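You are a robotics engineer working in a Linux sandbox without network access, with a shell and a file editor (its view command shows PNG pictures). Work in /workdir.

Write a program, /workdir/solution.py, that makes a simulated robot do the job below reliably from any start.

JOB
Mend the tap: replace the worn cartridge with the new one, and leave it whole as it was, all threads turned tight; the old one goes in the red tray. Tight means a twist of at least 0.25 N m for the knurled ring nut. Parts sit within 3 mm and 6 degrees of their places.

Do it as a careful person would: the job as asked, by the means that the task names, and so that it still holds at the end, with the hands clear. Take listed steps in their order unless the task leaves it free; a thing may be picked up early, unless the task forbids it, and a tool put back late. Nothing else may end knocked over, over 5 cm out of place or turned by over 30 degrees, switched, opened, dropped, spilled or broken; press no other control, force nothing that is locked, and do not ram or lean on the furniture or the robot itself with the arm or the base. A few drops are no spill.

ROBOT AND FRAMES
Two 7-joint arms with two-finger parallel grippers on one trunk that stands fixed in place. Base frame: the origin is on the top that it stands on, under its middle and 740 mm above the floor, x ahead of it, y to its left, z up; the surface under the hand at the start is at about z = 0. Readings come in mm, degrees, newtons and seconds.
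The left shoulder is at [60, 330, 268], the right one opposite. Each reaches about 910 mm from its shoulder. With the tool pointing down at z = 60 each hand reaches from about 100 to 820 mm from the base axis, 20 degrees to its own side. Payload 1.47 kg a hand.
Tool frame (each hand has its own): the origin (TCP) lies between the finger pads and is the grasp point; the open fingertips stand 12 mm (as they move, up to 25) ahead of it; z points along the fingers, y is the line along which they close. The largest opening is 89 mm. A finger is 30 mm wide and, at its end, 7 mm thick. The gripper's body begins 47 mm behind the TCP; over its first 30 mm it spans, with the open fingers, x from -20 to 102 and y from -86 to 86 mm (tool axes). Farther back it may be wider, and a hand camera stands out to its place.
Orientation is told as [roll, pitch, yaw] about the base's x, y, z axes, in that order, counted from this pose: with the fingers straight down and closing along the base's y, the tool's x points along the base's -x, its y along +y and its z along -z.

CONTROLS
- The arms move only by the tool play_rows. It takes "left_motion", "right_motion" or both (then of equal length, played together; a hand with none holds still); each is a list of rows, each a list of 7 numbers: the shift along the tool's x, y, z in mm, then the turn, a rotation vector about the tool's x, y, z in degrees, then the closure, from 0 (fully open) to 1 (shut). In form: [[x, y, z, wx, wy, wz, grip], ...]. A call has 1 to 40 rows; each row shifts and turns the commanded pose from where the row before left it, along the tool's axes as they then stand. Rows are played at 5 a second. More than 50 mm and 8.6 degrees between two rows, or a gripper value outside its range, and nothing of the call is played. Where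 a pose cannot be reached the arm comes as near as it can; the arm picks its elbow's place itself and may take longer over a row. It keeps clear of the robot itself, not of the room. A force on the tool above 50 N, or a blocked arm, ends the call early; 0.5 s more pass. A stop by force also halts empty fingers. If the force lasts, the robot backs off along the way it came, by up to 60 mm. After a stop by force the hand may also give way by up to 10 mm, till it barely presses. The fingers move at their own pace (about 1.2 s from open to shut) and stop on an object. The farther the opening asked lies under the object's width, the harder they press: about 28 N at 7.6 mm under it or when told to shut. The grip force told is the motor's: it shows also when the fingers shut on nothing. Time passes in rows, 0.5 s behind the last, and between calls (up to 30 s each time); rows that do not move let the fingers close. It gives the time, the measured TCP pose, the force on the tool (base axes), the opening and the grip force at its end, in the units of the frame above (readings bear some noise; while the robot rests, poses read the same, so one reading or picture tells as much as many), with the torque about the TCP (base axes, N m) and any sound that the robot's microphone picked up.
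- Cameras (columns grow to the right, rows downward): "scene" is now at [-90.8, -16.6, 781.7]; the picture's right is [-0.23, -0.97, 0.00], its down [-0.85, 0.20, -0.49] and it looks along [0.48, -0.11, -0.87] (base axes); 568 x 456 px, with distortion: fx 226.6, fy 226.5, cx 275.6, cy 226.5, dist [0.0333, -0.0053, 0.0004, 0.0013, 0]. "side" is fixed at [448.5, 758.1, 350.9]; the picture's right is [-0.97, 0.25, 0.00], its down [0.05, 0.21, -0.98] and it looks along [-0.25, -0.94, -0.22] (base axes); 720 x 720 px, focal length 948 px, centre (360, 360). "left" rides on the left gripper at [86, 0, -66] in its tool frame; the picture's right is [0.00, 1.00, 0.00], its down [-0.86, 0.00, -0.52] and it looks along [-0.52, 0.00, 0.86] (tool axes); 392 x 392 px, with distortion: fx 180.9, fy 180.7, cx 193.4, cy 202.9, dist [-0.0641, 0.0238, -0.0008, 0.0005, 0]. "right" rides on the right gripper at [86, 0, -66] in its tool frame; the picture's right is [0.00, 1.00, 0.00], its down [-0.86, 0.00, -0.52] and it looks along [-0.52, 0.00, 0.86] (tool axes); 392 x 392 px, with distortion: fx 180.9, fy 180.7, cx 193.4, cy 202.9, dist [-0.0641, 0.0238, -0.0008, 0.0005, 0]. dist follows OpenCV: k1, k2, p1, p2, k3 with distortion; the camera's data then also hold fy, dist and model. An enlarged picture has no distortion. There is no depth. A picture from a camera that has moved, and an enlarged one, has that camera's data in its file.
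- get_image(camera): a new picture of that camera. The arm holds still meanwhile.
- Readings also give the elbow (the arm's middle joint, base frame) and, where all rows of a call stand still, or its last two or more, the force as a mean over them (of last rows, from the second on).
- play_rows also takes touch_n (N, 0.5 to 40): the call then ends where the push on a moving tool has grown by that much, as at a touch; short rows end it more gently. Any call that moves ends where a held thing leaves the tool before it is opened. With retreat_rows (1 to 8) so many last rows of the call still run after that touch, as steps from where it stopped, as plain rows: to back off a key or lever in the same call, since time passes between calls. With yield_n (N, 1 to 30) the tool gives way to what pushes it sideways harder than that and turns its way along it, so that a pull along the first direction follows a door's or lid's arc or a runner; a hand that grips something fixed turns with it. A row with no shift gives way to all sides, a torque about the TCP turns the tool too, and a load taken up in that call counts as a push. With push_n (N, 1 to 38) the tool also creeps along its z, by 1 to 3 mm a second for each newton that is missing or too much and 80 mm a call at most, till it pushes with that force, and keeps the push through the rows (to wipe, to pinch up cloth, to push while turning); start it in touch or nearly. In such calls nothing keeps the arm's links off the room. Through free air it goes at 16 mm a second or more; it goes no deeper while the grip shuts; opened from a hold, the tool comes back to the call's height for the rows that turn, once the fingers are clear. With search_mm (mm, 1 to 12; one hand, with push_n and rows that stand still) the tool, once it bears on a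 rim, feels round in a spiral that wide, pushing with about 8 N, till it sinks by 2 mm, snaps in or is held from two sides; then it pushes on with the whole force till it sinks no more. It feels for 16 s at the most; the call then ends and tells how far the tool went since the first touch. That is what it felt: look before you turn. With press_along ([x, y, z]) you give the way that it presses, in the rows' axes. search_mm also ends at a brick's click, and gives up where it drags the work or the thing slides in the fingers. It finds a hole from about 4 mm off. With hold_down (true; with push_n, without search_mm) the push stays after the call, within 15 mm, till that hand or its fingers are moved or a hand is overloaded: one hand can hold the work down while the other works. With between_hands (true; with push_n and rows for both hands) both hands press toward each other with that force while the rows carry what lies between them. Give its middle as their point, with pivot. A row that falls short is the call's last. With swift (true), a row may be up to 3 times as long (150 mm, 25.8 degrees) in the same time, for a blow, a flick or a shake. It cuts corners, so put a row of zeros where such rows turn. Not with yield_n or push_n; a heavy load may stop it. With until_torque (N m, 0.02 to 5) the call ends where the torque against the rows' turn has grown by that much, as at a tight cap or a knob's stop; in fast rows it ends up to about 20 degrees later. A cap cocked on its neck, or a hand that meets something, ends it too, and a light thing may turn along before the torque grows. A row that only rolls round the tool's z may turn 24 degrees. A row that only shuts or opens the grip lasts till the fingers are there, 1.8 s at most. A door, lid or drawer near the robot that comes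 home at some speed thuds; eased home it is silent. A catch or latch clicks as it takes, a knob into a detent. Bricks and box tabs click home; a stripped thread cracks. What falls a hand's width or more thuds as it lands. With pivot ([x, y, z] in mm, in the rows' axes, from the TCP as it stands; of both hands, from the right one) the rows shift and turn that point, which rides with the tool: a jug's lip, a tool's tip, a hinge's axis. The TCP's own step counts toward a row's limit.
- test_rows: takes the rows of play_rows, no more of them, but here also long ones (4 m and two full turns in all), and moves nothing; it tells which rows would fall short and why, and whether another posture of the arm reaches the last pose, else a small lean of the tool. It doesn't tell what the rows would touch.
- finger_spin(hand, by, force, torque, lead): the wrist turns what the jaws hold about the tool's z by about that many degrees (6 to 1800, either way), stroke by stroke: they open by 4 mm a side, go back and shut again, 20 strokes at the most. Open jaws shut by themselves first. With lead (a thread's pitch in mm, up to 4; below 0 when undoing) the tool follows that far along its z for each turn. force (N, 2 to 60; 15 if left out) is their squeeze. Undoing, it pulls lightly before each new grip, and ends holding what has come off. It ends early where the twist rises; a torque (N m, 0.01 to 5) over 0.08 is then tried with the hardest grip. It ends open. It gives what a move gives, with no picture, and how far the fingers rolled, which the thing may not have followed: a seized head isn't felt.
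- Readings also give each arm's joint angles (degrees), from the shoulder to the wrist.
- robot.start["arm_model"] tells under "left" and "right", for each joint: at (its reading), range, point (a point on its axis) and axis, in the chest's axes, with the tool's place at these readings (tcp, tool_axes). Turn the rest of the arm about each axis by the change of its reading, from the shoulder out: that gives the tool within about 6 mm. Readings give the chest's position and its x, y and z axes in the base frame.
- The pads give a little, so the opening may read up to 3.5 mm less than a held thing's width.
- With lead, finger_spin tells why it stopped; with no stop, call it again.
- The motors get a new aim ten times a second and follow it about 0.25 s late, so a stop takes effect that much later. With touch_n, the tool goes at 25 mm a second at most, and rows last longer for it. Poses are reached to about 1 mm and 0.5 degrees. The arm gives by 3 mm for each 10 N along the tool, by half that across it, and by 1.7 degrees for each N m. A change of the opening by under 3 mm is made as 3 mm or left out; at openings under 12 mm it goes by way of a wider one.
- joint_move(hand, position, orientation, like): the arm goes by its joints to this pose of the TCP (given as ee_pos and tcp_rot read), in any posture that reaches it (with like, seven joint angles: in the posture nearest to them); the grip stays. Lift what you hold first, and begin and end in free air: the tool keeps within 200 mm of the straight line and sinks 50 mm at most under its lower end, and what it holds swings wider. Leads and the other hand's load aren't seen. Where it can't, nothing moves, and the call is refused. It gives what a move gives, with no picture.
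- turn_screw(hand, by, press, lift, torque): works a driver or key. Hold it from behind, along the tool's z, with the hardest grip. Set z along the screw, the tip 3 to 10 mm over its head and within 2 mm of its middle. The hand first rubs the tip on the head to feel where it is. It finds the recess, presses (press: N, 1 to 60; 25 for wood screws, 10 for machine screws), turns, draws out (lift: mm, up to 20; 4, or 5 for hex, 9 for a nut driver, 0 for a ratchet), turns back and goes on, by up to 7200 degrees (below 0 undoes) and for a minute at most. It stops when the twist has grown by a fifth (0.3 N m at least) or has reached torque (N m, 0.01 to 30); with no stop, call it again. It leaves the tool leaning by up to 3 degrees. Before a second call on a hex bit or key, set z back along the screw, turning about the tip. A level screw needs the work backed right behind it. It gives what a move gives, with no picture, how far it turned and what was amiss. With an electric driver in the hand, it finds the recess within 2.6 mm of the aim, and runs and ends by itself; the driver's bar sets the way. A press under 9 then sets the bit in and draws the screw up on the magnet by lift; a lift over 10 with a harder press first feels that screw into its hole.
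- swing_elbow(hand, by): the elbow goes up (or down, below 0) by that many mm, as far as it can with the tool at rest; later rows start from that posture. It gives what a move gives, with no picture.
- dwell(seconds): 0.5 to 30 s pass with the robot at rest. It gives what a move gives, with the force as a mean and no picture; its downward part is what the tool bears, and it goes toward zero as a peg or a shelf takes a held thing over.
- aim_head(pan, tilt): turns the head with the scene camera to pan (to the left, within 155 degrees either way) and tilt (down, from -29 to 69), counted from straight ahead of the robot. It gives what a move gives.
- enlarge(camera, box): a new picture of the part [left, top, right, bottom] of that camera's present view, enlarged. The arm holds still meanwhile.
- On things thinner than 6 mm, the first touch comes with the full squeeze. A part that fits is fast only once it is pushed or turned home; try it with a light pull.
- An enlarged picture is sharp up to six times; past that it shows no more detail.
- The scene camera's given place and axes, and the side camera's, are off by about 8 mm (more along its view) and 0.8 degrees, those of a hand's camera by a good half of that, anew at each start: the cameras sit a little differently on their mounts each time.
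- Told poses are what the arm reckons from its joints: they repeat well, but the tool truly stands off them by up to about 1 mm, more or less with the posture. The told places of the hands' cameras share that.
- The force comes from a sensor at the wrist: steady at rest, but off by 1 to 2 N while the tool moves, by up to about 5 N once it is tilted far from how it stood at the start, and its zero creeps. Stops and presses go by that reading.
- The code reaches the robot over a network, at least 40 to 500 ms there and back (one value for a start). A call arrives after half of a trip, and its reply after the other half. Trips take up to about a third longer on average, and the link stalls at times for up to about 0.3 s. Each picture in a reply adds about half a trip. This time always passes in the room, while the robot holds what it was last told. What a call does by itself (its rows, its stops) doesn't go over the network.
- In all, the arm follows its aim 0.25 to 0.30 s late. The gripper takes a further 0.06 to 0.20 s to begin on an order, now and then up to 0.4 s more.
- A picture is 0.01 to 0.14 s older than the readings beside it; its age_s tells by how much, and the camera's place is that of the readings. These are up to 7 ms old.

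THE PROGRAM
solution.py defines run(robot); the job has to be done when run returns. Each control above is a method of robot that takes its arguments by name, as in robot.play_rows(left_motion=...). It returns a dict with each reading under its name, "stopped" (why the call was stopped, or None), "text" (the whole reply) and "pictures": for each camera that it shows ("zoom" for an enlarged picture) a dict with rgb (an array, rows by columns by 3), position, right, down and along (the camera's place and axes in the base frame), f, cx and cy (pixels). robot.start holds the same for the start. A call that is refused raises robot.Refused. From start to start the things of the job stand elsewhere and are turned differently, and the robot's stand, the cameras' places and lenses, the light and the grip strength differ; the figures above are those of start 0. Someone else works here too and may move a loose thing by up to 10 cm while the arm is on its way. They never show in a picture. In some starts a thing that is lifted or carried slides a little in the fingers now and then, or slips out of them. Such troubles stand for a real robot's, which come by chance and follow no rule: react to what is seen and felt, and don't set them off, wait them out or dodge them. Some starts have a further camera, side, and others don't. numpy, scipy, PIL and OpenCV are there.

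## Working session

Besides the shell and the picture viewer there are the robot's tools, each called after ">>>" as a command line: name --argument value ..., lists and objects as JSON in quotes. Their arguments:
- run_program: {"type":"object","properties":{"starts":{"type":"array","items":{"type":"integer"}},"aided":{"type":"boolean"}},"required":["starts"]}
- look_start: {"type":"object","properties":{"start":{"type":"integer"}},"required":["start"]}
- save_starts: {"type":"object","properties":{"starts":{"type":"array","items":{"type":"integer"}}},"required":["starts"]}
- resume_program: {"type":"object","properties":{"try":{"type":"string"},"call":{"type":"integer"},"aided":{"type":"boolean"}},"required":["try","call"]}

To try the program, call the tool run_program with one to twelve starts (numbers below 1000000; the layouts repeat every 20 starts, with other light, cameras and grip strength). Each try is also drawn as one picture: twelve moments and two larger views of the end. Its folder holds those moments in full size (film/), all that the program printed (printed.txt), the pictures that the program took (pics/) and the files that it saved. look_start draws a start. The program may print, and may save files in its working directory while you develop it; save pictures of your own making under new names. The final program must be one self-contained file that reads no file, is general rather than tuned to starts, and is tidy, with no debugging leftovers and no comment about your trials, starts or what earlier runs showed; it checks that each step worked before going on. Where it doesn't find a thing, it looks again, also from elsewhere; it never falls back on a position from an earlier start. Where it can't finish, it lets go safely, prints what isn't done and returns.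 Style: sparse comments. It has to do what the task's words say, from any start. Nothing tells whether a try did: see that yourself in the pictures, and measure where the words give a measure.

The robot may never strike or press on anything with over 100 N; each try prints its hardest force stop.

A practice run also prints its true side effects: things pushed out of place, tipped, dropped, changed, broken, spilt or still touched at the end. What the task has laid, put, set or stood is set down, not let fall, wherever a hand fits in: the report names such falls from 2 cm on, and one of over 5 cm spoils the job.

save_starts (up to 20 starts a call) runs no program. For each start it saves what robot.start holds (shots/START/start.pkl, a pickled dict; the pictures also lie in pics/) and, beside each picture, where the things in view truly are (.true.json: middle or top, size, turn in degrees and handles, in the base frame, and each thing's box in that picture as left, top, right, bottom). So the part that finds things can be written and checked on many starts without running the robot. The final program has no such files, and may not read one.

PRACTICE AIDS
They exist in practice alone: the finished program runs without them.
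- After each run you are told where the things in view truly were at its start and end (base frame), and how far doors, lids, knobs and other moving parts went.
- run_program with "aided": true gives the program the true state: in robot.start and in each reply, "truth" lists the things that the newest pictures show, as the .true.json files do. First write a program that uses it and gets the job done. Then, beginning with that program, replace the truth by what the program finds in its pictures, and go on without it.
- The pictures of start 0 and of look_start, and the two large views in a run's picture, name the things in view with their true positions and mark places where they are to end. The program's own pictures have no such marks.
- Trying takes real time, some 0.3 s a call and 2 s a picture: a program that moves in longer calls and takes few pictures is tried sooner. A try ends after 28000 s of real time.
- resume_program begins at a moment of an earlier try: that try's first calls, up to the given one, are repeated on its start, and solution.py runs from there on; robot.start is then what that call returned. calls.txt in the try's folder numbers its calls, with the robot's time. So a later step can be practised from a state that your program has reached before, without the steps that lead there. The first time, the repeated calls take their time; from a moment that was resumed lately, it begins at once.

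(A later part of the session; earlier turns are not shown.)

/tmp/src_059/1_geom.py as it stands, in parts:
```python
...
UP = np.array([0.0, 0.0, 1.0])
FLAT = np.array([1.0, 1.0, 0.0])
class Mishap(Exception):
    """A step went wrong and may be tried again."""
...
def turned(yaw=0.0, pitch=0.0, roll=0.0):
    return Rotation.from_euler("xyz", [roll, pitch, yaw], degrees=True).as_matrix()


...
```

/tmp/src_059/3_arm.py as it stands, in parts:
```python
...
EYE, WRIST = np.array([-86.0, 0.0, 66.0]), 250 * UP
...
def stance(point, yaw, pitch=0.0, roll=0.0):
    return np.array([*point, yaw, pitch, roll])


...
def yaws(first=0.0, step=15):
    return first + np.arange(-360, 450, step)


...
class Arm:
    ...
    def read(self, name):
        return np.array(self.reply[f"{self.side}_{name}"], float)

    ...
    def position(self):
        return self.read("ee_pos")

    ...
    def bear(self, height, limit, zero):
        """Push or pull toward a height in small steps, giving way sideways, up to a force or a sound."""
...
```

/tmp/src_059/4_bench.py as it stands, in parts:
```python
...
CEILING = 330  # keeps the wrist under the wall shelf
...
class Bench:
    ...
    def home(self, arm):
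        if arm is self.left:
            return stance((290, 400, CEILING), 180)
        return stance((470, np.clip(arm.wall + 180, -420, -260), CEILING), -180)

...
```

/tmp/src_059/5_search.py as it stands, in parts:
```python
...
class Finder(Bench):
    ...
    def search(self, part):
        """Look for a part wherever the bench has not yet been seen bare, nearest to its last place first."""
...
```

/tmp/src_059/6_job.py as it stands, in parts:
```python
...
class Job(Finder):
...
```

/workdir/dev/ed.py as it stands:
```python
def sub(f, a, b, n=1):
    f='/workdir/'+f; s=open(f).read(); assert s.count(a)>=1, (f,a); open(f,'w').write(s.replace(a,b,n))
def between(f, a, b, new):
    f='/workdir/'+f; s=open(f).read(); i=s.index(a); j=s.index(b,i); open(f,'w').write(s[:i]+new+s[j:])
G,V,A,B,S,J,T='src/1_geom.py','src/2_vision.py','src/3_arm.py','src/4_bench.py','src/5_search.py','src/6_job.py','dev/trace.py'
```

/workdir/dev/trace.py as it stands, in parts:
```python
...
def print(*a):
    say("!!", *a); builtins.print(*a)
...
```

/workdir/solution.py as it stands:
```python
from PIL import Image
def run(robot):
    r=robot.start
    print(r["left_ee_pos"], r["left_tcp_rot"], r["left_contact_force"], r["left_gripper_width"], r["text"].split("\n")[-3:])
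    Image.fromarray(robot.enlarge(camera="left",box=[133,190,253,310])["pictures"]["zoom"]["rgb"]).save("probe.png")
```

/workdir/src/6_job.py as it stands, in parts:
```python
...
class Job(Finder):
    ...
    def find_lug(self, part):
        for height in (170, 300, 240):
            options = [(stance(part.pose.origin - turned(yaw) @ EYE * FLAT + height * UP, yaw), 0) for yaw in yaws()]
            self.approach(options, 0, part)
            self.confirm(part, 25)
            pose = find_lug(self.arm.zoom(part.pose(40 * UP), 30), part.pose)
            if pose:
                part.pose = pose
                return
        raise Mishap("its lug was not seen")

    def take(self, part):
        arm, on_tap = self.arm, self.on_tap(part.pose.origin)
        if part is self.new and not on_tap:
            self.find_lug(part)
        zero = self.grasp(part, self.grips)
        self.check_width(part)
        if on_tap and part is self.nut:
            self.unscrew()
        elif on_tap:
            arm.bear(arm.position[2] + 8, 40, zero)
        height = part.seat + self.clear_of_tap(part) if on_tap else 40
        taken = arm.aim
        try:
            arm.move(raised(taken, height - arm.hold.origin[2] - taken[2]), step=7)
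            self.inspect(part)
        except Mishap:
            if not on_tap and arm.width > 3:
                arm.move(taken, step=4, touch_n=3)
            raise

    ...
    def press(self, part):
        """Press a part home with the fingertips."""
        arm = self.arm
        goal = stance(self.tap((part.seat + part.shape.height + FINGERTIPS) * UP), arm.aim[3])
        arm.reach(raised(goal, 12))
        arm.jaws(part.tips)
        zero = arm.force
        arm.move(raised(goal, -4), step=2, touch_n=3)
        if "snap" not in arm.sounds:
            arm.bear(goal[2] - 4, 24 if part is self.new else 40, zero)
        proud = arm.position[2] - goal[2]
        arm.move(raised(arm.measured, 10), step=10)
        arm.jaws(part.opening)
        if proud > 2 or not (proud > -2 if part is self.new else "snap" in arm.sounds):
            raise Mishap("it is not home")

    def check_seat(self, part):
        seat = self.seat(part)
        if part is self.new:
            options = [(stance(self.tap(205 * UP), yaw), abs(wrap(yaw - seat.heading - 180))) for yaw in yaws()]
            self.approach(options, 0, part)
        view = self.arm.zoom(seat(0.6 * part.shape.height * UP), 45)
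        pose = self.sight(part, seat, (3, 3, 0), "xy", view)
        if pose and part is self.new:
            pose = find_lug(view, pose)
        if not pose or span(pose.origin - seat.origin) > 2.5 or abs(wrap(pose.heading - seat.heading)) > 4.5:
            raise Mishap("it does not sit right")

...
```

```bash
cd /workdir && for r in 058_start242 058_start256 058_start257 058_start259 058_start260 056_start248 056_start241; do grep -v test_rows runs/$r/log.txt | grep -B4 "press new" | tail -5 | grep -v "release\|heard" | cut -c1-150; done
```

```text
    inspect new cartridge hold [  0.9  -0.3 -66.7] 165.0 err [ 1.9  0.6 -1.2] -0.8deg 
    bear  to 147.2 dF [-2.8  4.8 17.3] #502 t=822 at l [170.6 199.9 147.4  14.3   0.   -0.1] F=[-3.2  4.8 16.7] w=21.2 [27s]
      bear  to 180.8 dF [-4.   2.9 26.2] #516 t=844 at l [171.  198.  184.7  14.   -0.3  -0.7] F=[-4.4  2.8 25.8] w=3.6 
    press new cartridge #518 t=847 at l [170.6 197.5 194.7  14.   -0.7  -0.7] F=[-0.4 -0.1 -0.5] w=60.5 [18s]
    bear  to 147.6 dF [-5.1  5.1 28.3] #289 t=430 at l [219.8 149.9 148.7  14.5   0.3  -0.4] F=[-5.   5.  27.7] w=21.2 [33s]
   #298 play_rows ['stopped in row 3 (left hand): the held thing left the tool; the commanded pose is now the measured one']
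      bear  to 180.8 dF [-3.8  2.7 26.2] #304 t=451 at l [222.1 148.  184.6  14.4  -0.5  -0.7] F=[-3.8  3.2 25.7] w=4.0 
    press new cartridge #306 t=455 at l [222.7 148.3 194.4  14.5  -0.5  -0.6] F=[-0.1  0.  -0.6] w=59.6 [20s]
    bear  to 147.5 dF [-4.   7.4 29.1] #981 t=912 at l [170.5 150.  149.   14.3   0.4  -0.1] F=[-5.5  7.1 29.2] w=21.3 [29s]
      bear  to 180.8 dF [-3.1  6.7 26.6] #993 t=929 at l [171.2 150.  184.3  14.4   0.2  -0.4] F=[-4.7  6.2 27.2] w=0.0 
   #994 play_rows ['stopped in row 3 (left hand): the held thing left the tool; the commanded pose is now the measured one']
    press new cartridge #996 t=933 at l [171.5 150.1 194.   14.6   0.3  -0.6] F=[-1.7 -0.2  0.8] w=59.6 [15s]
    bear  to 147.3 dF [-4.6  5.3 29.2] #433 t=824 at l [271.1 100.  148.4   0.7  -0.4  -0.5] F=[-5.1  5.5 29.4] w=22.1 [36s]
      bear  to 180.8 dF [-3.1  6.5 25.3] #445 t=845 at l [271.3 100.9 184.2   0.6  -0.4  -0.6] F=[-3.9  6.4 25.3] w=0.0 
   #446 play_rows ['stopped in row 3 (left hand): the held thing left the tool; the commanded pose is now the measured one']
    press new cartridge #448 t=850 at l [271.1 101.4 194.1   0.6  -0.6  -0.5] F=[-1.  0.  0.] w=60.1 [17s]
    inspect new cartridge hold [  0.1  -0.2 -66.5] 104.9 err [ 0.4 -0.  -0.4] -0.2deg 
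    bear  to 146.9 dF [-5.7  5.6 29.7] #586 t=1040 at l [320.3  49.7 148.4  75.9   0.   -0.4] F=[-5.8  6.3 29.1] w=21.1 [29s]
      bear  to 180.8 dF [-5.1  4.7 24.8] #598 t=1058 at l [321.8  48.8 184.3  75.8   0.4  -0.8] F=[-5.1  5.2 24.3] w=4.8 
    press new cartridge #600 t=1062 at l [321.2  49.7 194.1  75.4   0.5  -0.5] F=[-0.2  0.5 -0.3] w=60.0 
    bear  to 147.6 dF [-6.9  3.  29.6] #265 t=399 at l [270.6 250.2 148.6  59.8   0.2  -0.2] F=[-6.8  2.6 29.3] w=22.0 [27s]
      bear  to 180.8 dF [-7.7  4.  27.1] #278 t=419 at l [270.1 250.2 184.5  59.8   0.   -0.5] F=[-7.7  3.8 27.2] w=0.0 
   #279 play_rows ['stopped in row 3 (left hand): the held thing left the tool; the commanded pose is now the measured one']
    press new cartridge #281 t=423 at l [269.6 250.5 194.6  59.8   0.   -0.5] F=[ 0.1 -0.3  0.1] w=59.7 [16s]
    bear  to 148.3 dF [-5.9  5.4 29.9] #391 t=587 at l [220.4 149.9 148.3 285.   -1.2   0.3] F=[-5.5  5.8 29.8] w=21.2 [29s]
      bear  to 180.8 dF [-4.7  4.  27.1] #403 t=604 at l [220.3 149.  184.6 284.9  -0.6   0.3] F=[-4.4  4.8 27.6] w=0.0 
   #404 play_rows ['stopped in row 3 (left hand): the held thing left the tool; the commanded pose is now the measured one']
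    press new cartridge #406 t=608 at l [220.2 149.4 194.3 284.9  -0.5   0.2] F=[ 0.3  0.5 -0.1] w=60.4 [16s]
```

```bash
cd /workdir && python3 - <<'E'
exec(open('/workdir/dev/ed.py').read())
sub(J,'''        if "snap" not in arm.sounds:
            arm.bear(goal[2] - 4, 24 if part is self.new else 40, zero)
''','''        if "snap" not in arm.sounds:
            arm.bear(goal[2] - 4, 24 if part is self.new else 40, zero)
        if part is self.new and arm.position[2] > goal[2] + 1:
            arm.bear(goal[2] - 4, 36, zero)
''')
sub(J,'''        for height in (170, 300, 240):
            options = [(stance(part.pose.origin - turned(yaw) @ EYE * FLAT + height * UP, yaw), 0) for yaw in yaws()]
''','''        for height in np.minimum(part.pose.origin[2] + np.array([170, 300, 240]), CEILING):
            options = [(stance((part.pose.origin - turned(yaw) @ EYE) * FLAT + height * UP, yaw), 0) for yaw in yaws()]
''')
sub(J,'if part is self.new and not on_tap:\n            self.find_lug','if part is self.new:\n            self.find_lug')
open('/workdir/dev/home.py','w').write('''
_press, ONCE = Job.press, []
def press(self, part):
    _press(self, part)
    if part is self.new and not ONCE:
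        ONCE.append(1); raise Mishap("forced: not home")
Job.press = press
''')
E
awk 'length>120' src/*.py; ./mk dev/trace.py dev/home.py
```

```text
(no output)
```

>>> run_program --starts '[308,301,282,284]' --aided true

```text
start 308: the program ran to its end; ended at 1010 s after 586 calls; force stops 0; side effects: none; picture: runs/068_start308/film.png
truly, at the start (base frame, mm): new cartridge middle [165.0, 115.0, 39.0], turned -72.0 degrees; chrome dome middle [270.0, 250.0, 122.0], turned -90.0 degrees; mixer lever middle [236.0, 250.0, 158.0], turned -90.0 degrees; worn cartridge middle [268.0, 250.0, 121.0], turned -90.0 degrees; scrap top [357.0, 55.0, 4.0], turned -83.0 degrees; red tray middle [357.0, 55.0, 13.0], turned -83.0 degrees
truly, at the end (base frame, mm): new cartridge middle [269.0, 250.0, 121.0], turned -90.0 degrees; chrome dome middle [270.0, 250.0, 122.0], turned -92.0 degrees; mixer lever middle [237.0, 250.0, 158.0], turned -90.0 degrees; worn cartridge middle [357.0, 54.0, 43.0], turned -88.0 degrees; scrap top [357.0, 55.0, 4.0], turned -83.0 degrees; red tray middle [357.0, 55.0, 13.0], turned -83.0 degrees; leaflet middle [512.0, 395.0, 133.0], turned -87.0 degrees
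new cartridge: forced: not home
ring nut: it is not where it was

start 301: the program ran to its end; ended at 831 s after 561 calls; force stops 0; side effects: none; picture: runs/068_start301/film.png
truly, at the start (base frame, mm): new cartridge middle [393.0, 35.0, 39.0], turned 47.0 degrees; chrome dome middle [220.0, 150.0, 122.0], turned -90.0 degrees; mixer lever middle [186.0, 150.0, 158.0], turned -90.0 degrees; worn cartridge middle [218.0, 150.0, 121.0], turned -90.0 degrees; scrap top [272.0, -191.0, 4.0], turned -107.0 degrees; leaflet middle [462.0, 320.0, 133.0], turned -106.0 degrees; red tray middle [272.0, -191.0, 13.0], turned -107.0 degrees
truly, at the end (base frame, mm): new cartridge middle [218.0, 150.0, 121.0], turned -91.0 degrees; chrome dome middle [220.0, 150.0, 122.0], turned -89.0 degrees; mixer lever middle [186.0, 150.0, 158.0], turned -90.0 degrees; worn cartridge middle [271.0, -193.0, 43.0], turned -83.0 degrees; scrap top [272.0, -191.0, 4.0], turned -107.0 degrees; red tray middle [272.0, -191.0, 13.0], turned -107.0 degrees
ring nut: stopped in row 5 (left hand): the held thing left the tool; the commanded pose is now the measured one
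new cartridge: forced: not home

start 282: the program ran to its end; ended at 915 s after 565 calls; force stops 0; side effects: none; picture: runs/068_start282/film.png
truly, at the start (base frame, mm): new cartridge middle [202.0, -15.0, 39.0], turned 87.0 degrees; chrome dome middle [170.0, 200.0, 122.0], turned -90.0 degrees; mixer lever middle [136.0, 200.0, 158.0], turned -90.0 degrees; worn cartridge middle [168.0, 200.0, 121.0], turned -90.0 degrees; scrap top [173.0, -155.0, 4.0], turned -76.0 degrees; leaflet middle [414.0, 230.0, 133.0], turned -89.0 degrees; contact glue tube middle [490.0, 710.0, 75.0], turned -99.0 degrees
truly, at the end (base frame, mm): new cartridge middle [168.0, 200.0, 121.0], turned -91.0 degrees; chrome dome middle [170.0, 200.0, 122.0], turned -89.0 degrees; mixer lever middle [137.0, 201.0, 158.0], turned -91.0 degrees; worn cartridge middle [171.0, -159.0, 43.0], turned -122.0 degrees; scrap top [173.0, -155.0, 4.0], turned -76.0 degrees; red tray middle [173.0, -155.0, 13.0], turned -76.0 degrees
new cartridge: forced: not home

start 284: the program ran to its end; ended at 895 s after 543 calls; force stops 0; side effects: none; picture: runs/068_start284/film.png
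truly, at the start (base frame, mm): new cartridge middle [249.0, 113.0, 39.0], turned 60.0 degrees; chrome dome middle [320.0, 50.0, 122.0], turned -90.0 degrees; mixer lever middle [286.0, 50.0, 158.0], turned -90.0 degrees; worn cartridge middle [318.0, 50.0, 121.0], turned -90.0 degrees; scrap top [386.0, -154.0, 4.0], turned -135.0 degrees; leaflet middle [631.0, 95.0, 133.0], turned -100.0 degrees; red tray middle [386.0, -154.0, 13.0], turned -135.0 degrees
truly, at the end (base frame, mm): new cartridge middle [318.0, 50.0, 121.0], turned -91.0 degrees; chrome dome middle [320.0, 50.0, 122.0], turned -91.0 degrees; mixer lever middle [287.0, 49.0, 158.0], turned -89.0 degrees; worn cartridge middle [389.0, -157.0, 43.0], turned -102.0 degrees; scrap top [386.0, -154.0, 4.0], turned -135.0 degrees; red tray middle [386.0, -154.0, 13.0], turned -135.0 degrees; leaflet middle [631.0, 95.0, 133.0], turned -100.0 degrees
new cartridge: forced: not home
```

```bash
cd /workdir && ./mk && grep -c "forced\|open(\|truth" solution.py; for r in 308 301 282 284; do echo "== $r"; grep -v test_rows runs/068_start$r/log.txt | grep "find_lug\|press new\|to 180.8" | cut -c1-140; grep "snug" runs/068_start$r/log.txt | sed 's/.*snug/snug/; s/#.*//' | rev | cut -c1-70 | rev; done
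```

```text
0
== 308
    find_lug new cartridge err [ 0.1 -0.4  0. ] 0.0deg 
      bear  to 180.8 dF [-5.1  1.6 26.9] #283 t=493 at l [272.1 249.  184.7  61.   -0.2  -0.3] F=[-4.6  1.8 26.3] w=4.4 
    press new cartridge #285 t=497 at l [271.4 248.8 194.8  61.   -0.2  -0.1] F=[ 0.4  0.3 -0.7] w=60.0 [16s]
    find_lug new cartridge err [0.6 0.4 0. ] 0.3deg 
      bear  to 180.8 dF [-6.   2.5 26.7] #371 t=630 at l [270.6 249.7 184.7  31.4  -0.8  -0.5] F=[-5.5  2.2 25.9] w=0.0 
    press new cartridge #374 t=635 at l [270.5 249.7 194.3  31.5  -0.8  -0.6] F=[ 0.3 -0.3 -0.8] w=60.0 [18s]
== 301
    find_lug new cartridge err [-0.1  0.7  0. ] 0.0deg 
      bear  to 180.8 dF [-6.4  5.7 24.4] #304 t=451 at l [220.2 150.2 184.1 285.   -0.2   0.2] F=[-6.3  5.5 24.7] w=0.0 
    press new cartridge #307 t=455 at l [220.2 150.4 193.7 285.   -0.3   0.4] F=[0.  0.  0.2] w=59.5 
    find_lug new cartridge err [-0.5  0.  -0.2] -0.8deg 
      bear  to 180.8 dF [-4.6  3.8 27.1] #390 t=561 at l [221.  147.5 184.5  14.   -0.4  -0.5] F=[-4.7  3.7 27.3] w=5.2 
    press new cartridge #392 t=564 at l [220.5 147.6 194.4  14.   -0.5  -0.4] F=[-0.1 -0.1  0.2] w=60.5 
== 282
    find_lug new cartridge err [0.6 0.2 0. ] -0.0deg 
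      bear  to 180.8 dF [-3.5  5.  27.4] #292 t=482 at l [170.8 200.1 184.2  14.2  -0.2  -0.5] F=[-3.7  4.9 27.1] w=0.0 
    press new cartridge #295 t=486 at l [170.3 200.5 193.9  14.1   0.   -0.4] F=[-0.5 -0.4 -0.2] w=60.0 [16s]
    find_lug new cartridge err [ 0.4 -0.2 -0.4] -0.6deg 
      bear  to 180.8 dF [-3.4  2.8 26.5] #379 t=602 at l [170.6 198.5 184.7  13.7  -0.3  -0.6] F=[-3.6  2.5 26.1] w=4.2 
    press new cartridge #381 t=606 at l [170.2 198.2 195.   13.7  -0.3  -0.4] F=[-0.1 -0.1 -0.3] w=60.0 
== 284
    find_lug new cartridge err [0.2 0.2 0. ] 1.0deg 
      bear  to 180.8 dF [-4.9  4.4 25.5] #262 t=441 at l [320.   47.6 184.9 121.1   0.5  -0.3] F=[-5.3  4.5 25. ] w=0.0 
    press new cartridge #265 t=446 at l [320.   47.8 195.1 121.1   0.7  -0.2] F=[-0.4  0.  -0.5] w=59.7 [17s]
    find_lug new cartridge err [ 0.3  0.  -0.7] 0.7deg 
      bear  to 180.8 dF [-3.   3.  24.2] #343 t=558 at l [320.5  47.2 185.1  14.5  -0.1  -0.3] F=[-3.4  2.7 23.4] w=4.0 
    press new cartridge #345 t=562 at l [320.4  48.  195.2  14.5  -0.2  -0.1] F=[-0.5 -0.1 -0.9] w=60.1 bash: rev: command not found
bash: rev: command not found
bash: rev: command not found
bash: rev: command not found
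bash: rev: command not found
bash: rev: command not found
bash: rev: command not found
bash: rev: command not found
```

```bash
cd /workdir && cp solution.py /tmp/final_069.py; python3 - <<'E'
import re,ast
for r in (308,301,282,284):
    for l in open(f'/workdir/runs/068_start{r}/log.txt'):
        if 'snug' in l and ' T [' in l: print(r, ast.literal_eval(re.search(r'T (\[.*?\])',l).group(1))[-6:])
E
```

```text
308 [0.48, 0.27, 0.51, 0.18, 0.39, 0.61]
301 [0.55, 0.26, 0.55, 0.31, 0.37, 0.44]
282 [0.34, 0.56, 0.55, 0.26, 0.67, -0.07]
284 [0.41, 0.2, 0.52, 0.25, 0.49, 0.59]
```

>>> run_program --starts '[313,314,315,316,317,318,319,320,321,322,323,324]'

```text
start 313: the program ran to its end; ended at 731 s after 474 calls; force stops 0; side effects: none; picture: runs/069_start313/film.png
truly, at the start (base frame, mm): new cartridge middle [346.0, -12.0, 39.0], turned -111.0 degrees; chrome dome middle [270.0, 100.0, 122.0], turned -90.0 degrees; mixer lever middle [236.0, 100.0, 158.0], turned -90.0 degrees; worn cartridge middle [268.0, 100.0, 121.0], turned -90.0 degrees; scrap top [188.0, -111.0, 4.0], turned -136.0 degrees; leaflet middle [494.0, 219.0, 133.0], turned -86.0 degrees; red tray middle [188.0, -111.0, 13.0], turned -136.0 degrees
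truly, at the end (base frame, mm): new cartridge middle [268.0, 100.0, 121.0], turned -90.0 degrees; chrome dome middle [270.0, 100.0, 122.0], turned 38.0 degrees; mixer lever middle [236.0, 100.0, 158.0], turned -89.0 degrees; worn cartridge middle [188.0, -114.0, 43.0], turned -119.0 degrees; scrap top [188.0, -111.0, 4.0], turned -136.0 degrees; red tray middle [188.0, -111.0, 13.0], turned -136.0 degrees
dome: it is not where it was

start 314: the program ran to its end; ended at 771 s after 452 calls; force stops 0; side effects: none; picture: runs/069_start314/film.png
truly, at the start (base frame, mm): new cartridge middle [231.0, 4.0, 39.0], turned 93.0 degrees; chrome dome middle [220.0, 150.0, 122.0], turned -90.0 degrees; mixer lever middle [186.0, 150.0, 158.0], turned -90.0 degrees; worn cartridge middle [218.0, 150.0, 121.0], turned -90.0 degrees; scrap top [129.0, -37.0, 4.0], turned -2.0 degrees; leaflet middle [487.0, 345.0, 133.0], turned -111.0 degrees
truly, at the end (base frame, mm): new cartridge middle [219.0, 150.0, 121.0], turned -91.0 degrees; chrome dome middle [220.0, 150.0, 122.0], turned -90.0 degrees; mixer lever middle [187.0, 150.0, 158.0], turned -91.0 degrees; worn cartridge middle [125.0, -38.0, 43.0], turned -65.0 degrees; scrap top [129.0, -37.0, 4.0], turned -2.0 degrees; red tray middle [129.0, -37.0, 13.0], turned -2.0 degrees

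start 315: the program ran to its end; ended at 754 s after 457 calls; force stops 0; side effects: none; picture: runs/069_start315/film.png
truly, at the start (base frame, mm): new cartridge middle [111.0, -1.0, 39.0], turned 177.0 degrees; chrome dome middle [170.0, 150.0, 122.0], turned -90.0 degrees; mixer lever middle [136.0, 150.0, 158.0], turned -90.0 degrees; worn cartridge middle [168.0, 150.0, 121.0], turned -90.0 degrees; scrap top [164.0, -161.0, 4.0], turned -80.0 degrees; leaflet middle [423.0, 204.0, 133.0], turned -78.0 degrees
truly, at the end (base frame, mm): new cartridge middle [168.0, 150.0, 121.0], turned -92.0 degrees; chrome dome middle [170.0, 150.0, 122.0], turned -90.0 degrees; mixer lever middle [137.0, 150.0, 158.0], turned -91.0 degrees; worn cartridge middle [163.0, -166.0, 43.0], turned -107.0 degrees; scrap top [164.0, -161.0, 4.0], turned -80.0 degrees; red tray middle [164.0, -161.0, 13.0], turned -80.0 degrees

start 316: the program ran to its end; ended at 775 s after 452 calls; force stops 0; side effects: none; picture: runs/069_start316/film.png
truly, at the start (base frame, mm): new cartridge middle [344.0, 221.0, 39.0], turned 32.0 degrees; chrome dome middle [220.0, 150.0, 122.0], turned -90.0 degrees; mixer lever middle [186.0, 150.0, 158.0], turned -90.0 degrees; worn cartridge middle [218.0, 150.0, 121.0], turned -90.0 degrees; scrap top [271.0, -38.0, 4.0], turned 109.0 degrees; leaflet middle [504.0, 165.0, 133.0], turned -97.0 degrees; red tray middle [271.0, -38.0, 13.0], turned 109.0 degrees; contact glue tube middle [540.0, 660.0, 75.0], turned -99.0 degrees
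truly, at the end (base frame, mm): new cartridge middle [218.0, 150.0, 121.0], turned -91.0 degrees; chrome dome middle [220.0, 150.0, 122.0], turned -89.0 degrees; mixer lever middle [186.0, 151.0, 158.0], turned -91.0 degrees; worn cartridge middle [273.0, -41.0, 43.0], turned -45.0 degrees; scrap top [271.0, -38.0, 4.0], turned 109.0 degrees; red tray middle [271.0, -38.0, 13.0], turned 109.0 degrees; leaflet middle [504.0, 165.0, 133.0], turned -97.0 degrees

start 317: the program ran to its end; ended at 820 s after 542 calls; force stops 0; side effects: none; picture: runs/069_start317/film.png
truly, at the start (base frame, mm): new cartridge middle [256.0, -1.0, 39.0], turned -72.0 degrees; chrome dome middle [170.0, 150.0, 122.0], turned -90.0 degrees; mixer lever middle [136.0, 150.0, 158.0], turned -90.0 degrees; scrap top [104.0, -128.0, 4.0], turned -153.0 degrees; leaflet middle [426.0, 158.0, 133.0], turned -82.0 degrees; contact glue tube middle [490.0, 660.0, 75.0], turned -99.0 degrees
truly, at the end (base frame, mm): new cartridge middle [169.0, 150.0, 121.0], turned -91.0 degrees; chrome dome middle [170.0, 150.0, 122.0], turned -90.0 degrees; mixer lever middle [137.0, 150.0, 158.0], turned -90.0 degrees; worn cartridge middle [101.0, -131.0, 43.0], turned -85.0 degrees; scrap top [104.0, -128.0, 4.0], turned -153.0 degrees; red tray middle [104.0, -128.0, 13.0], turned -153.0 degrees
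lever: it is not where it was

start 318: the program ran to its end; ended at 758 s after 475 calls; force stops 0; side effects: none; picture: runs/069_start318/film.png
truly, at the start (base frame, mm): new cartridge middle [285.0, 145.0, 39.0], turned 39.0 degrees; chrome dome middle [170.0, 150.0, 122.0], turned -90.0 degrees; mixer lever middle [136.0, 150.0, 158.0], turned -90.0 degrees; scrap top [151.0, -81.0, 4.0], turned 59.0 degrees; leaflet middle [467.0, 330.0, 133.0], turned -78.0 degrees; contact glue tube middle [490.0, 660.0, 75.0], turned -99.0 degrees
truly, at the end (base frame, mm): new cartridge middle [168.0, 150.0, 121.0], turned -92.0 degrees; chrome dome middle [170.0, 150.0, 122.0], turned -90.0 degrees; mixer lever middle [136.0, 150.0, 158.0], turned -90.0 degrees; worn cartridge middle [148.0, -85.0, 43.0], turned -77.0 degrees; scrap top [151.0, -81.0, 4.0], turned 59.0 degrees; red tray middle [151.0, -81.0, 13.0], turned 59.0 degrees

start 319: the program ran to its end; ended at 726 s after 465 calls; force stops 0; side effects: none; picture: runs/069_start319/film.png
truly, at the start (base frame, mm): new cartridge middle [358.0, -27.0, 39.0], turned 162.0 degrees; chrome dome middle [270.0, 100.0, 122.0], turned -90.0 degrees; mixer lever middle [236.0, 100.0, 158.0], turned -90.0 degrees; scrap top [241.0, -130.0, 4.0], turned -61.0 degrees; leaflet middle [561.0, 157.0, 133.0], turned -88.0 degrees; red tray middle [241.0, -130.0, 13.0], turned -61.0 degrees
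truly, at the end (base frame, mm): new cartridge middle [269.0, 100.0, 121.0], turned -90.0 degrees; chrome dome middle [270.0, 100.0, 122.0], turned -91.0 degrees; mixer lever middle [237.0, 99.0, 158.0], turned -89.0 degrees; worn cartridge middle [240.0, -134.0, 43.0], turned -113.0 degrees; scrap top [241.0, -130.0, 4.0], turned -61.0 degrees; red tray middle [241.0, -130.0, 13.0], turned -61.0 degrees

start 320: the program ran to its end; ended at 631 s after 439 calls; force stops 0; side effects: none; picture: runs/069_start320/film.png
truly, at the start (base frame, mm): new cartridge middle [206.0, 86.0, 39.0], turned -69.0 degrees; chrome dome middle [320.0, 50.0, 122.0], turned -90.0 degrees; mixer lever middle [286.0, 50.0, 158.0], turned -90.0 degrees; scrap top [225.0, -128.0, 4.0], turned 38.0 degrees; leaflet middle [570.0, 41.0, 133.0], turned -90.0 degrees; red tray middle [225.0, -128.0, 13.0], turned 38.0 degrees
truly, at the end (base frame, mm): new cartridge middle [319.0, 50.0, 121.0], turned -90.0 degrees; chrome dome middle [320.0, 50.0, 122.0], turned -90.0 degrees; mixer lever middle [287.0, 49.0, 158.0], turned -89.0 degrees; worn cartridge middle [225.0, -132.0, 43.0], turned -116.0 degrees; scrap top [225.0, -128.0, 4.0], turned 38.0 degrees; red tray middle [225.0, -128.0, 13.0], turned 38.0 degrees; leaflet middle [570.0, 41.0, 133.0], turned -90.0 degrees

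start 321: the program ran to its end; ended at 754 s after 513 calls; force stops 0; side effects: none; picture: runs/069_start321/film.png
truly, at the start (base frame, mm): new cartridge middle [393.0, 35.0, 39.0], turned 47.0 degrees; chrome dome middle [220.0, 150.0, 122.0], turned -90.0 degrees; mixer lever middle [186.0, 150.0, 158.0], turned -90.0 degrees; scrap top [271.0, -191.0, 4.0], turned -107.0 degrees; leaflet middle [462.0, 320.0, 133.0], turned -106.0 degrees; red tray middle [271.0, -191.0, 13.0], turned -107.0 degrees
truly, at the end (base frame, mm): new cartridge middle [219.0, 150.0, 121.0], turned -90.0 degrees; chrome dome middle [220.0, 150.0, 122.0], turned -90.0 degrees; mixer lever middle [187.0, 150.0, 158.0], turned -89.0 degrees; worn cartridge middle [271.0, -193.0, 43.0], turned -83.0 degrees; scrap top [271.0, -191.0, 4.0], turned -107.0 degrees; red tray middle [271.0, -191.0, 13.0], turned -107.0 degrees
ring nut: it is not held as it should be

start 322: the program ran to its end; ended at 684 s after 480 calls; force stops 0; side effects: none; picture: runs/069_start322/film.png
truly, at the start (base frame, mm): new cartridge middle [202.0, -15.0, 39.0], turned 87.0 degrees; chrome dome middle [170.0, 200.0, 122.0], turned -90.0 degrees; mixer lever middle [136.0, 200.0, 158.0], turned -90.0 degrees; worn cartridge middle [168.0, 200.0, 121.0], turned -90.0 degrees; scrap top [173.0, -155.0, 4.0], turned -76.0 degrees; leaflet middle [414.0, 230.0, 133.0], turned -89.0 degrees; red tray middle [173.0, -155.0, 13.0], turned -76.0 degrees; contact glue tube middle [490.0, 710.0, 75.0], turned -99.0 degrees
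truly, at the end (base frame, mm): new cartridge middle [168.0, 200.0, 121.0], turned -91.0 degrees; chrome dome middle [170.0, 200.0, 122.0], turned -83.0 degrees; mixer lever middle [137.0, 200.0, 158.0], turned -91.0 degrees; worn cartridge middle [172.0, -157.0, 43.0], turned -122.0 degrees; scrap top [173.0, -155.0, 4.0], turned -76.0 degrees; red tray middle [173.0, -155.0, 13.0], turned -76.0 degrees
ring nut: stopped in row 6 (left hand): the held thing left the tool; the commanded pose is now the measured one

start 323: the program ran to its end; ended at 848 s after 474 calls; force stops 0; side effects: none; picture: runs/069_start323/film.png
truly, at the start (base frame, mm): new cartridge middle [249.0, 61.0, 39.0], turned -167.0 degrees; chrome dome middle [170.0, 150.0, 122.0], turned -90.0 degrees; mixer lever middle [136.0, 150.0, 158.0], turned -90.0 degrees; worn cartridge middle [168.0, 150.0, 121.0], turned -90.0 degrees; scrap top [257.0, -53.0, 4.0], turned -102.0 degrees; contact glue tube middle [490.0, 660.0, 75.0], turned -99.0 degrees; leaflet middle [445.0, 312.0, 133.0], turned -70.0 degrees; red tray middle [257.0, -53.0, 13.0], turned -102.0 degrees
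truly, at the end (base frame, mm): new cartridge middle [168.0, 150.0, 121.0], turned -91.0 degrees; chrome dome middle [170.0, 150.0, 122.0], turned -90.0 degrees; mixer lever middle [137.0, 150.0, 158.0], turned -90.0 degrees; worn cartridge middle [257.0, -57.0, 43.0], turned -63.0 degrees; scrap top [257.0, -53.0, 4.0], turned -102.0 degrees; red tray middle [257.0, -53.0, 13.0], turned -102.0 degrees
lever: it is not where it was

start 324: the program ran to its end; ended at 1147 s after 743 calls; force stops 0; side effects: none; picture: runs/069_start324/film.png
truly, at the start (base frame, mm): new cartridge middle [249.0, 113.0, 39.0], turned 60.0 degrees; chrome dome middle [320.0, 50.0, 122.0], turned -90.0 degrees; mixer lever middle [286.0, 50.0, 158.0], turned -90.0 degrees; worn cartridge middle [318.0, 50.0, 121.0], turned -90.0 degrees; scrap top [386.0, -154.0, 4.0], turned -135.0 degrees; red tray middle [386.0, -154.0, 13.0], turned -135.0 degrees; leaflet middle [631.0, 95.0, 133.0], turned -100.0 degrees
truly, at the end (base frame, mm): new cartridge middle [319.0, 50.0, 121.0], turned -91.0 degrees; chrome dome middle [320.0, 50.0, 122.0], turned -90.0 degrees; mixer lever middle [287.0, 49.0, 158.0], turned -89.0 degrees; worn cartridge middle [389.0, -157.0, 43.0], turned -101.0 degrees; scrap top [386.0, -154.0, 4.0], turned -135.0 degrees; red tray middle [386.0, -154.0, 13.0], turned -135.0 degrees; leaflet middle [631.0, 95.0, 133.0], turned -100.0 degrees
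lever: stopped in row 5 (left hand): the held thing left the tool; the commanded pose is now the measured one
lever: stopped in row 5 (right hand): the held thing left the tool; the commanded pose is now the measured one
```

```bash
cd /workdir && cmp solution.py /tmp/final_069.py && echo same && wc -l solution.py && python -c "import ast;ast.parse(open('solution.py').read());print('parses')" && ls -d runs/069_* && ls runs/069_start313 runs/069_start313/film
```

```text
same
1530 solution.py
parses
runs/069_start313
runs/069_start314
runs/069_start315
runs/069_start316
runs/069_start317
runs/069_start318
runs/069_start319
runs/069_start320
runs/069_start321
runs/069_start322
runs/069_start323
runs/069_start324
runs/069_start313:
calls.txt
film
film.png
pics
printed.txt
solution.py

runs/069_start313/film:
00_0s.png
01_36s.png
02_61s.png
03_98s.png
04_122s.png
05_173s.png
06_219s.png
07_306s.png
08_381s.png
09_532s.png
10_627s.png
11_731s.png
```

```bash
cd /workdir && python -c "
from PIL import Image
im=Image.open('runs/069_start313/film.png');print(im.size)
"; for s in 321 322 324; do echo == $s; cat runs/069_start$s/printed.txt | tail -20; done
```

```text
(1280, 1000)
== 321
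ring nut: it is not held as it should be
== 322
ring nut: stopped in row 6 (left hand): the held thing left the tool; the commanded pose is now the measured one
== 324
lever: stopped in row 5 (left hand): the held thing left the tool; the commanded pose is now the measured one
lever: stopped in row 5 (right hand): the held thing left the tool; the commanded pose is now the measured one
```

View /workdir/runs/069_start322/film.png

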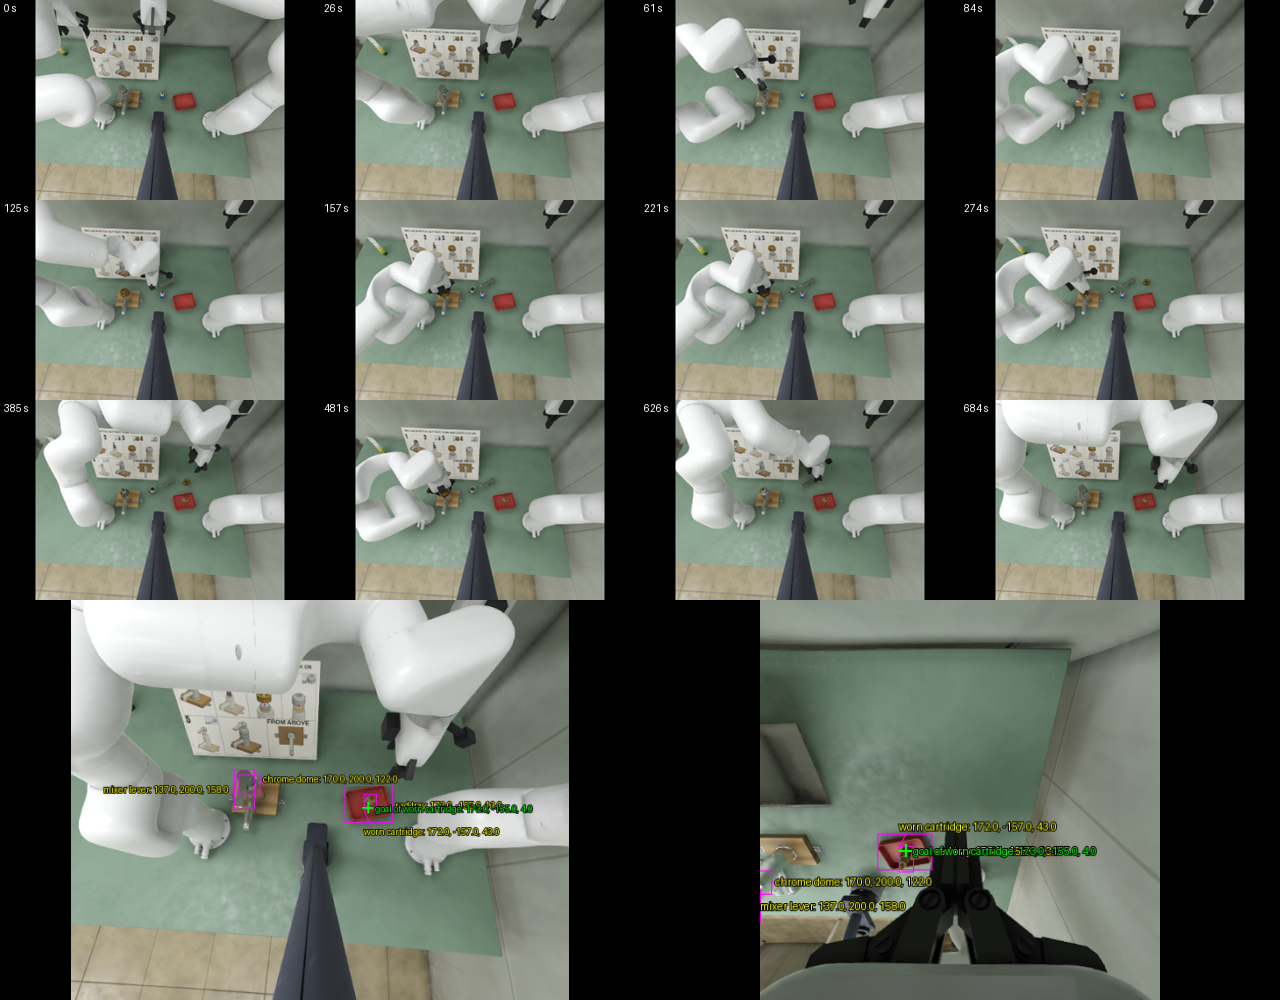

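```bash
cd /workdir && python -c "
from PIL import Image, ImageDraw
M=Image.new('RGB',(4*500,3*400))
for i,s in enumerate(range(313,325)):
    im=Image.open(f'runs/069_start{s}/film.png').convert('RGB').crop((70,600,570,1000))
    ImageDraw.Draw(im).text((5,5),str(s),fill=(255,0,0))
    M.paste(im,((i%4)*500,(i//4)*400))
M.save('/tmp/ends069.png')
"; for s in $(seq 313 324); do echo "== $s: $(cat runs/069_start$s/printed.txt | tr '\n' '|' | cut -c1-260)"; done
```

```text
== 313: dome: it is not where it was|
== 314: 
== 315: 
== 316: 
== 317: lever: it is not where it was|
== 318: 
== 319: 
== 320: 
== 321: ring nut: it is not held as it should be|
== 322: ring nut: stopped in row 6 (left hand): the held thing left the tool; the commanded pose is now the measured one|
== 323: lever: it is not where it was|
== 324: lever: stopped in row 5 (left hand): the held thing left the tool; the commanded pose is now the measured one|lever: stopped in row 5 (right hand): the held thing left the tool; the commanded pose is now the measured one|
```

View /tmp/ends069.png

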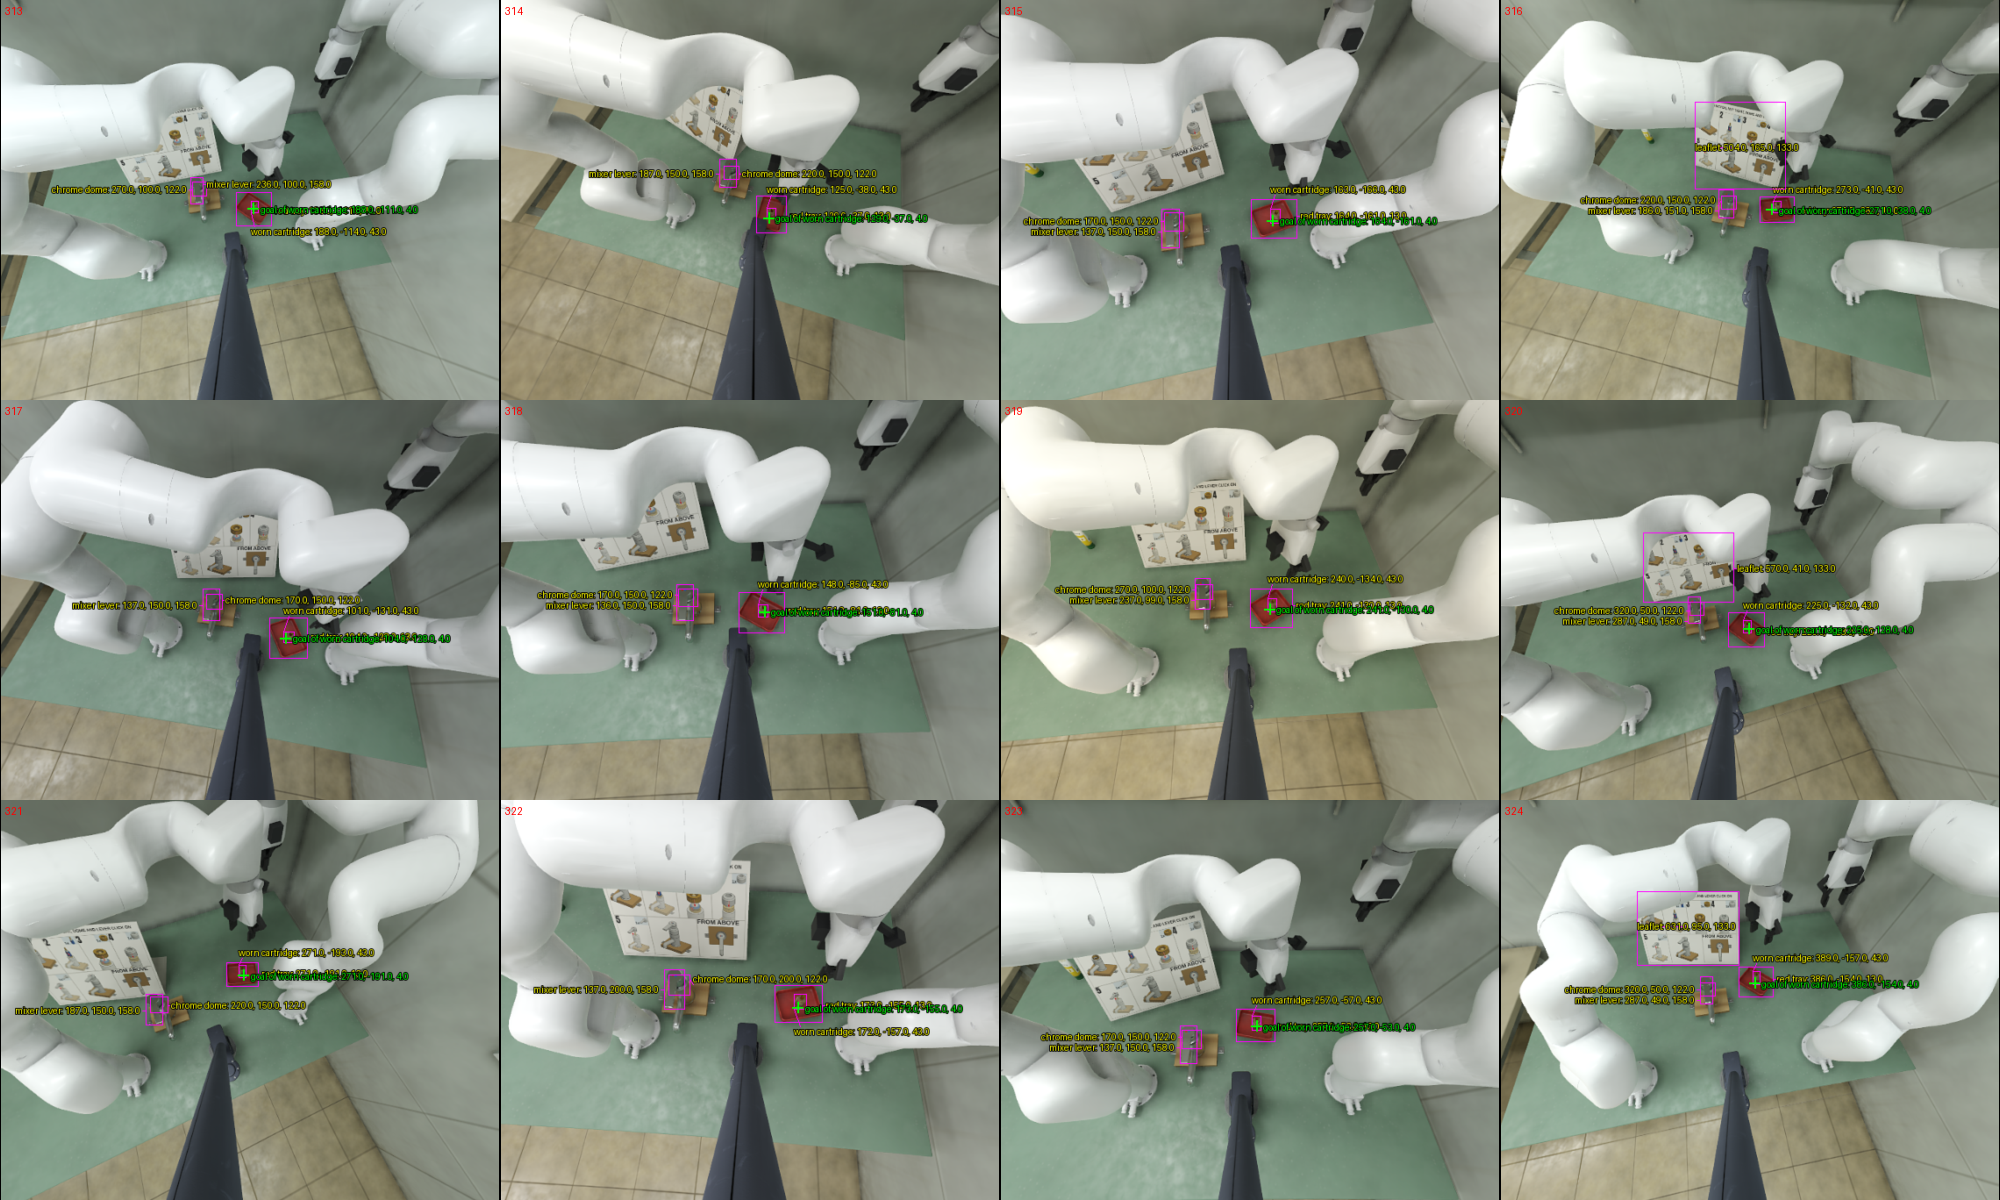

